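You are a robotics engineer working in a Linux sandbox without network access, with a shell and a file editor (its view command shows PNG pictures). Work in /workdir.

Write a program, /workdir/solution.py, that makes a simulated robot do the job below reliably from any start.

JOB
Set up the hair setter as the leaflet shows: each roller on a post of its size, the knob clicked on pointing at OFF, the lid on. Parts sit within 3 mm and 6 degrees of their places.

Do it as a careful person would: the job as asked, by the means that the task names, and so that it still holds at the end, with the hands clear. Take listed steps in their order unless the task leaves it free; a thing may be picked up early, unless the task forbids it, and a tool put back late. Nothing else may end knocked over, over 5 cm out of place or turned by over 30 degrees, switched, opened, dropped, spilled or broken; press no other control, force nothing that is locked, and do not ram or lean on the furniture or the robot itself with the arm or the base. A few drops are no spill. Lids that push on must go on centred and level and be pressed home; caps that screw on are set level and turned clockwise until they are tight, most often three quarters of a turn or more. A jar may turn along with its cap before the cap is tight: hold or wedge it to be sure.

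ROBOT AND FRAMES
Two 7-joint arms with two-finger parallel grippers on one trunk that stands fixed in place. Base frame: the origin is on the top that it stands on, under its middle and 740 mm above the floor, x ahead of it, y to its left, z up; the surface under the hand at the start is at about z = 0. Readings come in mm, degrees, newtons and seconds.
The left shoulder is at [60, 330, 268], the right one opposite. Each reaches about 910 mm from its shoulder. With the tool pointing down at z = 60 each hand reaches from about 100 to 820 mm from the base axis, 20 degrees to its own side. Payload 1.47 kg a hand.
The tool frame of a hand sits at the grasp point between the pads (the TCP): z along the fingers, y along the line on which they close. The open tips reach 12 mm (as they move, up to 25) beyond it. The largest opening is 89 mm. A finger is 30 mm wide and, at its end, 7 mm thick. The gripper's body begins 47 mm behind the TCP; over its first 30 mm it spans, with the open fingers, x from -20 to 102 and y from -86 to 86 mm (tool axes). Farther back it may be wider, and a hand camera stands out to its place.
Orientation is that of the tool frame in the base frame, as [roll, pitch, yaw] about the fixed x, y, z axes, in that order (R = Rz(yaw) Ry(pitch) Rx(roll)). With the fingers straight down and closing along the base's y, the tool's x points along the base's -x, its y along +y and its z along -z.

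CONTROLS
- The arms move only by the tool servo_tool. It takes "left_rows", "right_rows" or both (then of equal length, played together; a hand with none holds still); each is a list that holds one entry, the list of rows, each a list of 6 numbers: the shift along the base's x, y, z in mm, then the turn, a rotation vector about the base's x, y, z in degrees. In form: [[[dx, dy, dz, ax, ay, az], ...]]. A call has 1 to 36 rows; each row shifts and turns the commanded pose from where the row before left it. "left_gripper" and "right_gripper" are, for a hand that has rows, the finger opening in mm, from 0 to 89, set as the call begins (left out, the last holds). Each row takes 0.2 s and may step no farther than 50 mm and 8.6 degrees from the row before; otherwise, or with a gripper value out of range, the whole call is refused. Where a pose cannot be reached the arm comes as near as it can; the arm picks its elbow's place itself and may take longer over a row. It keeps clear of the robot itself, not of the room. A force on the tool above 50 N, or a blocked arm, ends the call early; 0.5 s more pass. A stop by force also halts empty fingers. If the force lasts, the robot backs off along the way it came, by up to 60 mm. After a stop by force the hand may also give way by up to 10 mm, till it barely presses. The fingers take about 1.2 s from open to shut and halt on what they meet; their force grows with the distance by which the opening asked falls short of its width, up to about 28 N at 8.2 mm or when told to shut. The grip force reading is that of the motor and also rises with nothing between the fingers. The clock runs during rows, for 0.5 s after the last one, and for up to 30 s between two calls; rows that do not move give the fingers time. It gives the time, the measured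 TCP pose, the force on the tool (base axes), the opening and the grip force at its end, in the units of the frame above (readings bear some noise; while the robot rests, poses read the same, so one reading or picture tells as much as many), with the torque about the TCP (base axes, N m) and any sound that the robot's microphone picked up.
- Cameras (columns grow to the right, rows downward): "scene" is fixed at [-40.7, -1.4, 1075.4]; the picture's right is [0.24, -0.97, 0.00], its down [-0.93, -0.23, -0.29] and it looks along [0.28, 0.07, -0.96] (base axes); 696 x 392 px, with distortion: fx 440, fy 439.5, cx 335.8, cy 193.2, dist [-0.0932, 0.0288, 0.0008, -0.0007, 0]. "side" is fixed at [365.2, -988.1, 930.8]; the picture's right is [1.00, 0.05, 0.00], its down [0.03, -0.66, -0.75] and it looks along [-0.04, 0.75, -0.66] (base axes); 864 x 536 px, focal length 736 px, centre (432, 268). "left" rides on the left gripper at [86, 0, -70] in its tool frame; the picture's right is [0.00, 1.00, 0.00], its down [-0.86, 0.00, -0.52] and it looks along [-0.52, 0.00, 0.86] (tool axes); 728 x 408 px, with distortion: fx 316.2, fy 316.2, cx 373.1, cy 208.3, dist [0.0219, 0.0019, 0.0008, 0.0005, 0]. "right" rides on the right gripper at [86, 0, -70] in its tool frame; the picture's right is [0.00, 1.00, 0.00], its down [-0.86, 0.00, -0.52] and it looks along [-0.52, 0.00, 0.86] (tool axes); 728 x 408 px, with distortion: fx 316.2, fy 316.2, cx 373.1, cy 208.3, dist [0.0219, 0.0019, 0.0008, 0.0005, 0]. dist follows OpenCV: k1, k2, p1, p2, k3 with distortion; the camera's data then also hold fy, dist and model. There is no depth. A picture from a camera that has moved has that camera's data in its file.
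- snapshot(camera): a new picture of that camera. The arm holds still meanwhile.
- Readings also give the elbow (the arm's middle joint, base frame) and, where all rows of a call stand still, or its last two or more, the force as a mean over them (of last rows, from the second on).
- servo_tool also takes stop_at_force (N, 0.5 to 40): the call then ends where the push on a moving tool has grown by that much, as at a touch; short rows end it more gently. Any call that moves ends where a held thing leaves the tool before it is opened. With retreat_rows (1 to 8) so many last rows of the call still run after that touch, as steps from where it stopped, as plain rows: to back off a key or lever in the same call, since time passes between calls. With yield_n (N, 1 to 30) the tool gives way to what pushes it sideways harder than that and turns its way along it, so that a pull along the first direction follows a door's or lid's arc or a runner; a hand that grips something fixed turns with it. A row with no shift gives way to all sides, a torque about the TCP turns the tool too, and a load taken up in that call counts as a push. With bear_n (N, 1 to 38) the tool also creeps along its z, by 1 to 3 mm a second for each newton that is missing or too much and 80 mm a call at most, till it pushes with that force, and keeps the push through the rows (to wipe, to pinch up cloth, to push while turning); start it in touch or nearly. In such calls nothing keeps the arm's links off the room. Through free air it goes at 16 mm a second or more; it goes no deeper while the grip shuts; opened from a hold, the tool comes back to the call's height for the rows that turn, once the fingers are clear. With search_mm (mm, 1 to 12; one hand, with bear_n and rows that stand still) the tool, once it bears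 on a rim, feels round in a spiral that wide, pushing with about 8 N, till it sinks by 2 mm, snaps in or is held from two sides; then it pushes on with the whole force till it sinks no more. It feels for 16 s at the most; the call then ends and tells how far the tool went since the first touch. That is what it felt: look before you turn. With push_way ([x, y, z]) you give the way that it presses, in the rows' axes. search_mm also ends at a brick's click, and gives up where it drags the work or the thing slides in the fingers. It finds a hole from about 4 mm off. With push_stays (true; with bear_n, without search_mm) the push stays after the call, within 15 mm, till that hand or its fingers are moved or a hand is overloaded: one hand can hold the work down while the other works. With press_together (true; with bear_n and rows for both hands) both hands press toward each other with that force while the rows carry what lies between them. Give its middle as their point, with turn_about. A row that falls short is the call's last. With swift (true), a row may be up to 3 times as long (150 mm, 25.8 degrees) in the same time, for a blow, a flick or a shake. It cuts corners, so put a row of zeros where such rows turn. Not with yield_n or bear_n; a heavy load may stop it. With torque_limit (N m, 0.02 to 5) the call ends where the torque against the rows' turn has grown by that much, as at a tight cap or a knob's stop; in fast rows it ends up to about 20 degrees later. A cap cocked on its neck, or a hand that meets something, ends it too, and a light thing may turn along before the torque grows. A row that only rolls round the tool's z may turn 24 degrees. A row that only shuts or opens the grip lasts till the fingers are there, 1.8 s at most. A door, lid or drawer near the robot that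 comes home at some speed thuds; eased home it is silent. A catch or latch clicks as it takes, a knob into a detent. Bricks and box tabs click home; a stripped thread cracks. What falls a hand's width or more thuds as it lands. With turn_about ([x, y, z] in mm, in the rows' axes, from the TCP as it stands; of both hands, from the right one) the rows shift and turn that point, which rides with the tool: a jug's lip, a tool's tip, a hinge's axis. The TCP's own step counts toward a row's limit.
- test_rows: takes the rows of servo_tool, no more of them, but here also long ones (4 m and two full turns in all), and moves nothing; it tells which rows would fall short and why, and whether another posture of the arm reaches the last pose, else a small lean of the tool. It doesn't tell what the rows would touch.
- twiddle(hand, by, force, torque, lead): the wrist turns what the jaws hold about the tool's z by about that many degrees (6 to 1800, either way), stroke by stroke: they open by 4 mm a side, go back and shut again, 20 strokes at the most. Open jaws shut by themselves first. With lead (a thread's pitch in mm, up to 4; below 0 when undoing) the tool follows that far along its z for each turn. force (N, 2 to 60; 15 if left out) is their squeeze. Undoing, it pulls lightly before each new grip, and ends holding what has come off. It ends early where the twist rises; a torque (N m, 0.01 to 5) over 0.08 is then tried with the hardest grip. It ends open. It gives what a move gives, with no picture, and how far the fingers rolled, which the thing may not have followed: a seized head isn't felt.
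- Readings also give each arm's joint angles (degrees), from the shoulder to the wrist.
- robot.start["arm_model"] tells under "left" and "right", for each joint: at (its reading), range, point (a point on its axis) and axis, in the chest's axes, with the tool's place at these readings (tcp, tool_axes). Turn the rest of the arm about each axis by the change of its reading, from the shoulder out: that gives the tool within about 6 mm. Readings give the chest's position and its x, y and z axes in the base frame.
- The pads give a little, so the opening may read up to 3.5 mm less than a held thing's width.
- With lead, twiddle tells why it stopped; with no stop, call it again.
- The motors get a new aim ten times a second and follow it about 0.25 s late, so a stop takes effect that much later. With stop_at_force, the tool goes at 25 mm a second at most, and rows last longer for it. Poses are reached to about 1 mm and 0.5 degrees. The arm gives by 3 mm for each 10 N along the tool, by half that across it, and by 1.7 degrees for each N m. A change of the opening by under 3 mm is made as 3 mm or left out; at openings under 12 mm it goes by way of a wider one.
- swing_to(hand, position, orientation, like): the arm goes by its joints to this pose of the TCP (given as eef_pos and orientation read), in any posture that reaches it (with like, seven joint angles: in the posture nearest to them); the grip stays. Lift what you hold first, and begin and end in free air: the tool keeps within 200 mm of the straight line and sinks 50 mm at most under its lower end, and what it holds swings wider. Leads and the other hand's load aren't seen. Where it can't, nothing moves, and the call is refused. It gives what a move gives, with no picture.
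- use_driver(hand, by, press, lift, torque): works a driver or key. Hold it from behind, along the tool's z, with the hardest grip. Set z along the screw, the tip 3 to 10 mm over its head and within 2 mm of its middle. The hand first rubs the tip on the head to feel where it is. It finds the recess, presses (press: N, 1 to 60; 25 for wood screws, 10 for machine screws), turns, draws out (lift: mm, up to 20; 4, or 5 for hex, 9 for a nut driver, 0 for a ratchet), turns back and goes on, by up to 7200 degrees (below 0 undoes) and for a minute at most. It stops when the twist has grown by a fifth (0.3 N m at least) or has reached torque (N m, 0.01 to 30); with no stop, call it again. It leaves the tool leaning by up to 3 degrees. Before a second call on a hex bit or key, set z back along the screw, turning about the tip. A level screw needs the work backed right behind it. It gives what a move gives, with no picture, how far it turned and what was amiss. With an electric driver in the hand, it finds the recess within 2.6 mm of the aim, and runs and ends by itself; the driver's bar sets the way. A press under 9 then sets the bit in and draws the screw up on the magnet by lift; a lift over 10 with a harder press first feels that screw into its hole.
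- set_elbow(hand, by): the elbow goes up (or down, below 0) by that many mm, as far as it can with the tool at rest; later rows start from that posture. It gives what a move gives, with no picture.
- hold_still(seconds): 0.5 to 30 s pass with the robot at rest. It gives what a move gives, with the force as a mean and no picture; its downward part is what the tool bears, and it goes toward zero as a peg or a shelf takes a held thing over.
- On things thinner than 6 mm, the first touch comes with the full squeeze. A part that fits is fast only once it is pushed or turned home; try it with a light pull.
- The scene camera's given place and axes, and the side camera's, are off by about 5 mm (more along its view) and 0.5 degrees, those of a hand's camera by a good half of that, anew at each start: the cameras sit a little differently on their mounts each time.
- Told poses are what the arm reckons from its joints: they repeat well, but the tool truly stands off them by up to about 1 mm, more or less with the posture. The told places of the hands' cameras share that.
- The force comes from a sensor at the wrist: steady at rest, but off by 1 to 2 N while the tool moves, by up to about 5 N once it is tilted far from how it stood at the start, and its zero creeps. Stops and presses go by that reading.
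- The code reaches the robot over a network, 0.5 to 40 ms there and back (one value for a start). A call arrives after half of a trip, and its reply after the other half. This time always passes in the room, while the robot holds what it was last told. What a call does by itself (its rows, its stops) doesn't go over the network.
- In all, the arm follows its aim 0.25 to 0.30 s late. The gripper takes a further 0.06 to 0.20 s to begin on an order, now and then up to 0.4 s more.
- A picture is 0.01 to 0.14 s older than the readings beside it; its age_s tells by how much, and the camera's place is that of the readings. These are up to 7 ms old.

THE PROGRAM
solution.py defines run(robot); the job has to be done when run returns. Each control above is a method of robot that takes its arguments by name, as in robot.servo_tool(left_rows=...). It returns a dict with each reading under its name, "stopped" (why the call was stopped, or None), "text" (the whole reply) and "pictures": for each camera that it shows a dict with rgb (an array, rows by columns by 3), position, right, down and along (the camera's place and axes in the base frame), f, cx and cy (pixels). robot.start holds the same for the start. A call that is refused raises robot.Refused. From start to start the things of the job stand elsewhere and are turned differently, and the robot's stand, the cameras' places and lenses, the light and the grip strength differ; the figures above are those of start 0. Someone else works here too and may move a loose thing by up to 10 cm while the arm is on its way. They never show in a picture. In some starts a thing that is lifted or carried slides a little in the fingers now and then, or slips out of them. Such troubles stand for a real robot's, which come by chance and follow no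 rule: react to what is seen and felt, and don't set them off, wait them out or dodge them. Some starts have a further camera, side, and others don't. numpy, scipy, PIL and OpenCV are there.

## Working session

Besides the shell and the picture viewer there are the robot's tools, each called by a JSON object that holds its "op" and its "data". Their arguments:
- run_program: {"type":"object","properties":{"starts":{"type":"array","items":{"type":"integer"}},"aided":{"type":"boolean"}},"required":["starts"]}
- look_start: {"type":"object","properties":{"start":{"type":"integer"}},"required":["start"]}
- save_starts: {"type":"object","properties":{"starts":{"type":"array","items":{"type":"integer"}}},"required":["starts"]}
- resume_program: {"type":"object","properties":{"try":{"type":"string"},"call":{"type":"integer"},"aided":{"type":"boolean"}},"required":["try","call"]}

Start 0 reads:
t: 0.0
left_eef_pos: [383.5, 258.2, 314.1]
left_orientation: [-180.0, -0.1, 180.0]
left_wrist_force: [0.0, 0.0, 0.0]
left_torque: [0.0, 0.0, 0.0]
left_opening: 88.8
left_grip_force: 0.1
left_joint angles: [47.2, -33.0, -26.4, 129.3, -14.1, 81.2, -153.1]
left_elbow: [-5.2, 433.9, 538.9]
right_eef_pos: [454.3, -87.7, 255.4]
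right_orientation: [-180.0, 0.0, 180.0]
right_wrist_force: [0.0, 0.0, 0.0]
right_torque: [0.0, 0.0, 0.0]
right_opening: 88.8
right_grip_force: 0.2
right_joint angles: [25.7, -2.2, 5.7, 114.9, 0.2, 67.3, -148.7]
right_elbow: [94.9, -308.2, 563.0]
chest position: [0.1, 0.0, 268.1]
chest axes: [[1.0, 0.0003, 0.0], [-0.0003, 1.0, 0.0], [0.0, 0.0, 1.0]]
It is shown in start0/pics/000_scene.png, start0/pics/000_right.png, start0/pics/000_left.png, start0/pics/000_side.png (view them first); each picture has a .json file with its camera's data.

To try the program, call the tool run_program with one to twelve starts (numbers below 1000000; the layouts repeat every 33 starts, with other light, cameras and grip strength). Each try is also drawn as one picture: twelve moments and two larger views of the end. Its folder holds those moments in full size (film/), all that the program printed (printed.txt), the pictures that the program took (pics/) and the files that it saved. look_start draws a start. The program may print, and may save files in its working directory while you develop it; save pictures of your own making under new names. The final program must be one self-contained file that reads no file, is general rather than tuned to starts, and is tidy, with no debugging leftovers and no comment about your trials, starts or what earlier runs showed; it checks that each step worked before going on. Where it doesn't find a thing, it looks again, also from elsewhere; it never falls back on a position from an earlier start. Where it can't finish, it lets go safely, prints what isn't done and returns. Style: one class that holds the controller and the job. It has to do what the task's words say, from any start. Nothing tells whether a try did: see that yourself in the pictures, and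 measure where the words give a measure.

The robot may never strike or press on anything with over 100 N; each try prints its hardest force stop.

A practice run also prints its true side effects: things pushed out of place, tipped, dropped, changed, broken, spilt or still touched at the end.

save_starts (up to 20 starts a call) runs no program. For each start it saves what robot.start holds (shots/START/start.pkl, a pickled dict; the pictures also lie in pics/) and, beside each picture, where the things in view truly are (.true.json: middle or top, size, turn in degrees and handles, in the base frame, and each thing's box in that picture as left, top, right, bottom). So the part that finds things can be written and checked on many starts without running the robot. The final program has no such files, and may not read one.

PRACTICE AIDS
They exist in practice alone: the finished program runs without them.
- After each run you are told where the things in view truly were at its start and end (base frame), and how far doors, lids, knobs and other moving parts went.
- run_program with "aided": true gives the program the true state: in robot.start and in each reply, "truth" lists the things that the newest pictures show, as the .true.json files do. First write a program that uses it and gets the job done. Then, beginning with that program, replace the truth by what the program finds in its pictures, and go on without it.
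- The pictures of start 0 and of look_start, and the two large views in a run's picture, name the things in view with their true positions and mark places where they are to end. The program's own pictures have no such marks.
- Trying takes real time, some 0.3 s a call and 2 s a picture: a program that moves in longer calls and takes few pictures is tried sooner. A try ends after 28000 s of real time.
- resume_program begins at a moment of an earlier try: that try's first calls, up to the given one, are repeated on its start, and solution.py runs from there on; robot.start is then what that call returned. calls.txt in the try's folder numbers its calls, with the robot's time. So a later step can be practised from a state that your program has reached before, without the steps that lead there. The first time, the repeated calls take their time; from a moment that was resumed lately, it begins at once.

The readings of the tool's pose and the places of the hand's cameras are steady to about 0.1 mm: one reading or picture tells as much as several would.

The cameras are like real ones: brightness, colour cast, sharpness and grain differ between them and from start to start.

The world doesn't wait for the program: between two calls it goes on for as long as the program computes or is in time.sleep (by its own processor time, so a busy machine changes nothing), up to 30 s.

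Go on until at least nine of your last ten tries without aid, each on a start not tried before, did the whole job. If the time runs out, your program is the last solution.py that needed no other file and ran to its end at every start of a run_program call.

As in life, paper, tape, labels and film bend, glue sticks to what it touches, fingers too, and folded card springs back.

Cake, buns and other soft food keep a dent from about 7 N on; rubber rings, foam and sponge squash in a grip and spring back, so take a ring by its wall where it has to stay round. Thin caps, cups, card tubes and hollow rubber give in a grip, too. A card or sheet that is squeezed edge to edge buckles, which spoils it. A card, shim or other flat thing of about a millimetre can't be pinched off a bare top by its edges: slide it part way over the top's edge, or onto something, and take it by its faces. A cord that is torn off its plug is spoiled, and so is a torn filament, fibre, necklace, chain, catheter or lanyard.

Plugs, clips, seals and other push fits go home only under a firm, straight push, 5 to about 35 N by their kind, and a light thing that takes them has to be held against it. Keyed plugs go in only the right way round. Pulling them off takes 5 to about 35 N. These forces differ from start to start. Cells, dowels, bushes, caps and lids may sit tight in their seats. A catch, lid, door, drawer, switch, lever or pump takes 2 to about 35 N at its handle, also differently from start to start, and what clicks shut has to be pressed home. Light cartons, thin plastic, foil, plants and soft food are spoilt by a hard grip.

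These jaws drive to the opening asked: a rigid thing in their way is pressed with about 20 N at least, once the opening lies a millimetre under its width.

```bash
cd /workdir; ls -laR . | head -50; cat start0/pics/*.json; nproc; free -g; python3 -c "import cv2, scipy, numpy; print(cv2.__version__, scipy.__version__, numpy.__version__)"; pip list 2>/dev/null
```

```text
.:
total 16
drwxr-xr-x  4 agent agent 4096 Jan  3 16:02 .
drwxr-xr-x 22 root  root  4096 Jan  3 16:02 ..
drwxr-xr-x  2 agent agent 4096 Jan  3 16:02 pics
drwxr-xr-x  3 agent agent 4096 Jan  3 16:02 start0

./pics:
total 8
drwxr-xr-x 2 agent agent 4096 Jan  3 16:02 .
drwxr-xr-x 4 agent agent 4096 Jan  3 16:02 ..

./start0:
total 12
drwxr-xr-x 3 agent agent 4096 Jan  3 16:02 .
drwxr-xr-x 4 agent agent 4096 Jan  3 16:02 ..
drwxr-xr-x 2 agent agent 4096 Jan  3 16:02 pics

./start0/pics:
total 1652
drwxr-xr-x 2 agent agent   4096 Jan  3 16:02 .
drwxr-xr-x 3 agent agent   4096 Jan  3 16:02 ..
-rw-r--r-- 1 agent agent    267 Jan  1  1970 000_left.json
-rw-r--r-- 1 agent agent 372496 Jan  1  1970 000_left.png
-rw-r--r-- 1 agent agent    267 Jan  1  1970 000_right.json
-rw-r--r-- 1 agent agent 337083 Jan  1  1970 000_right.png
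-rw-r--r-- 1 agent agent    271 Jan  1  1970 000_scene.json
-rw-r--r-- 1 agent agent 336898 Jan  1  1970 000_scene.png
-rw-r--r-- 1 agent agent    192 Jan  1  1970 000_side.json
-rw-r--r-- 1 agent agent 612344 Jan  1  1970 000_side.png
{"position": [297.1, 257.4, 384.7], "right": [-0.001, 1.0, -0.0002], "down": [0.857, 0.0009, 0.5152], "along": [0.5152, 0.0003, -0.857], "f": 316.2, "cx": 373.1, "cy": 208.3, "fy": 316.2, "dist": [0.0219, 0.0019, 0.0008, 0.0005, 0], "model": "radial", "age_s": 0.036}{"position": [368.8, -87.5, 325.7], "right": [-0.0015, 1.0, 0.0003], "down": [0.8563, 0.0011, 0.5164], "along": [0.5165, 0.001, -0.8563], "f": 316.2, "cx": 373.1, "cy": 208.3, "fy": 316.2, "dist": [0.0219, 0.0019, 0.0008, 0.0005, 0], "model": "radial", "age_s": 0.03}{"position": [-40.7, -1.4, 1075.4], "right": [0.2359, -0.9718, 0.0], "down": [-0.9293, -0.2256, -0.2923], "along": [0.284, 0.069, -0.9563], "f": 440.0, "cx": 335.8, "cy": 193.2, "fy": 439.5, "dist": [-0.0932, 0.0288, 0.0008, -0.0007, 0], "model": "radial", "age_s": 0.08}{"position": [365.2, -988.1, 930.8], "right": [0.9987, 0.0501, 0.0], "down": [0.0332, -0.6618, -0.749], "along": [-0.0375, 0.748, -0.6626], "f": 736.3, "cx": 432.0, "cy": 268.0, "age_s": 0.06}2
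               total        used        free      shared  buff/cache   available
Mem:               3           0           3           0           0           3
Swap:              0           0           0
4.12.0 1.16.1 2.3.5
```

View /workdir/start0/pics/000_scene.png

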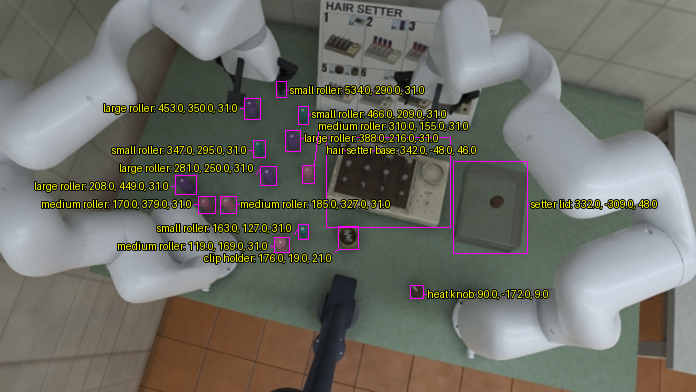

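View /workdir/start0/pics/000_right.png

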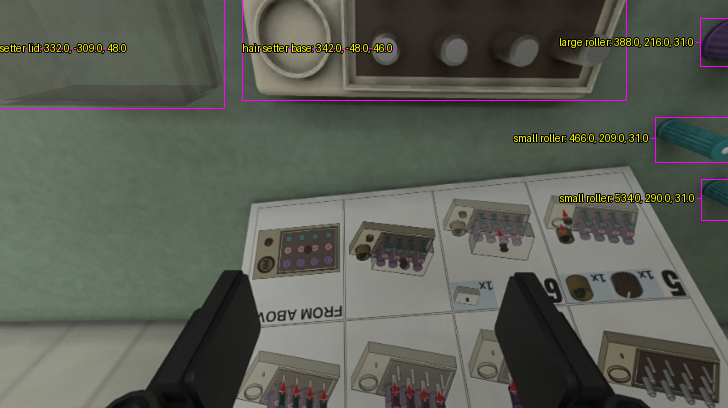

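View /workdir/start0/pics/000_left.png

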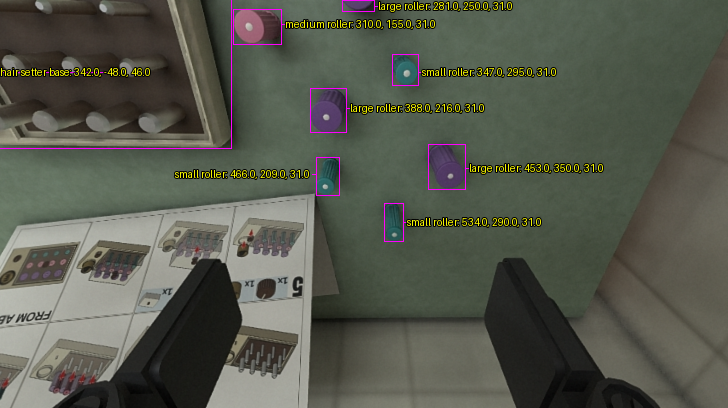

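View /workdir/start0/pics/000_side.png

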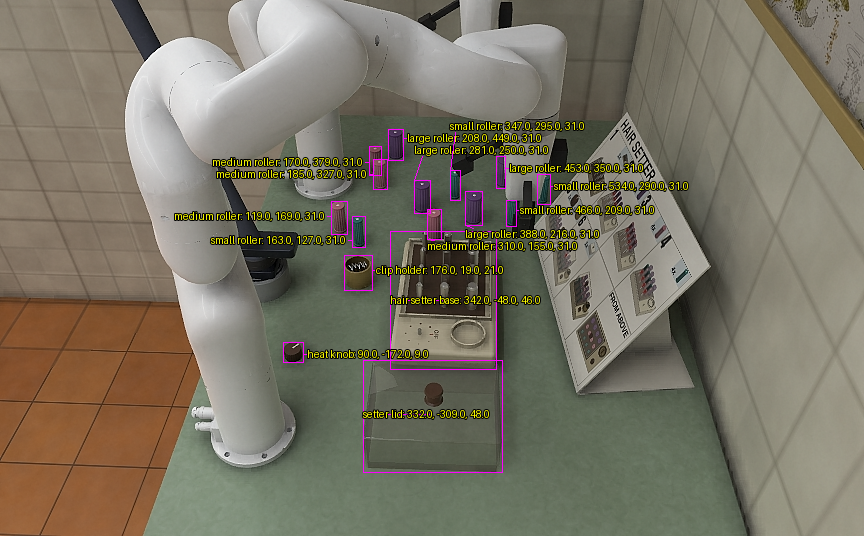

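{"op": "save_starts", "data": {"starts": [0,1,2,3,4,5,6,7,8,9,10,11,12,13,14,15,16,17,18,19]}}

```text
shots/0: start.pkl, pics/000_scene.true.json, pics/000_right.true.json, pics/000_left.true.json, pics/000_side.true.json
shots/1: start.pkl, pics/000_scene.true.json, pics/000_right.true.json, pics/000_left.true.json, pics/000_side.true.json
shots/2: start.pkl, pics/000_scene.true.json, pics/000_right.true.json, pics/000_left.true.json, pics/000_side.true.json
shots/3: start.pkl, pics/000_scene.true.json, pics/000_right.true.json, pics/000_left.true.json, pics/000_side.true.json
shots/4: start.pkl, pics/000_scene.true.json, pics/000_right.true.json, pics/000_left.true.json, pics/000_side.true.json
shots/5: start.pkl, pics/000_scene.true.json, pics/000_right.true.json, pics/000_left.true.json, pics/000_side.true.json
shots/6: start.pkl, pics/000_scene.true.json, pics/000_right.true.json, pics/000_left.true.json, pics/000_side.true.json
shots/7: start.pkl, pics/000_scene.true.json, pics/000_right.true.json, pics/000_left.true.json, pics/000_side.true.json
shots/8: start.pkl, pics/000_scene.true.json, pics/000_right.true.json, pics/000_left.true.json, pics/000_side.true.json
shots/9: start.pkl, pics/000_scene.true.json, pics/000_right.true.json, pics/000_left.true.json, pics/000_side.true.json
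shots/10: start.pkl, pics/000_scene.true.json, pics/000_right.true.json, pics/000_left.true.json, pics/000_side.true.json
shots/11: start.pkl, pics/000_scene.true.json, pics/000_right.true.json, pics/000_left.true.json, pics/000_side.true.json
shots/12: start.pkl, pics/000_scene.true.json, pics/000_right.true.json, pics/000_left.true.json, pics/000_side.true.json
shots/13: start.pkl, pics/000_scene.true.json, pics/000_right.true.json, pics/000_left.true.json, pics/000_side.true.json
shots/14: start.pkl, pics/000_scene.true.json, pics/000_right.true.json, pics/000_left.true.json, pics/000_side.true.json
shots/15: start.pkl, pics/000_scene.true.json, pics/000_right.true.json, pics/000_left.true.json, pics/000_side.true.json
shots/16: start.pkl, pics/000_scene.true.json, pics/000_right.true.json, pics/000_left.true.json, pics/000_side.true.json
shots/17: start.pkl, pics/000_scene.true.json, pics/000_right.true.json, pics/000_left.true.json, pics/000_side.true.json
shots/18: start.pkl, pics/000_scene.true.json, pics/000_right.true.json, pics/000_left.true.json, pics/000_side.true.json
shots/19: start.pkl, pics/000_scene.true.json, pics/000_right.true.json, pics/000_left.true.json, pics/000_side.true.json
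```

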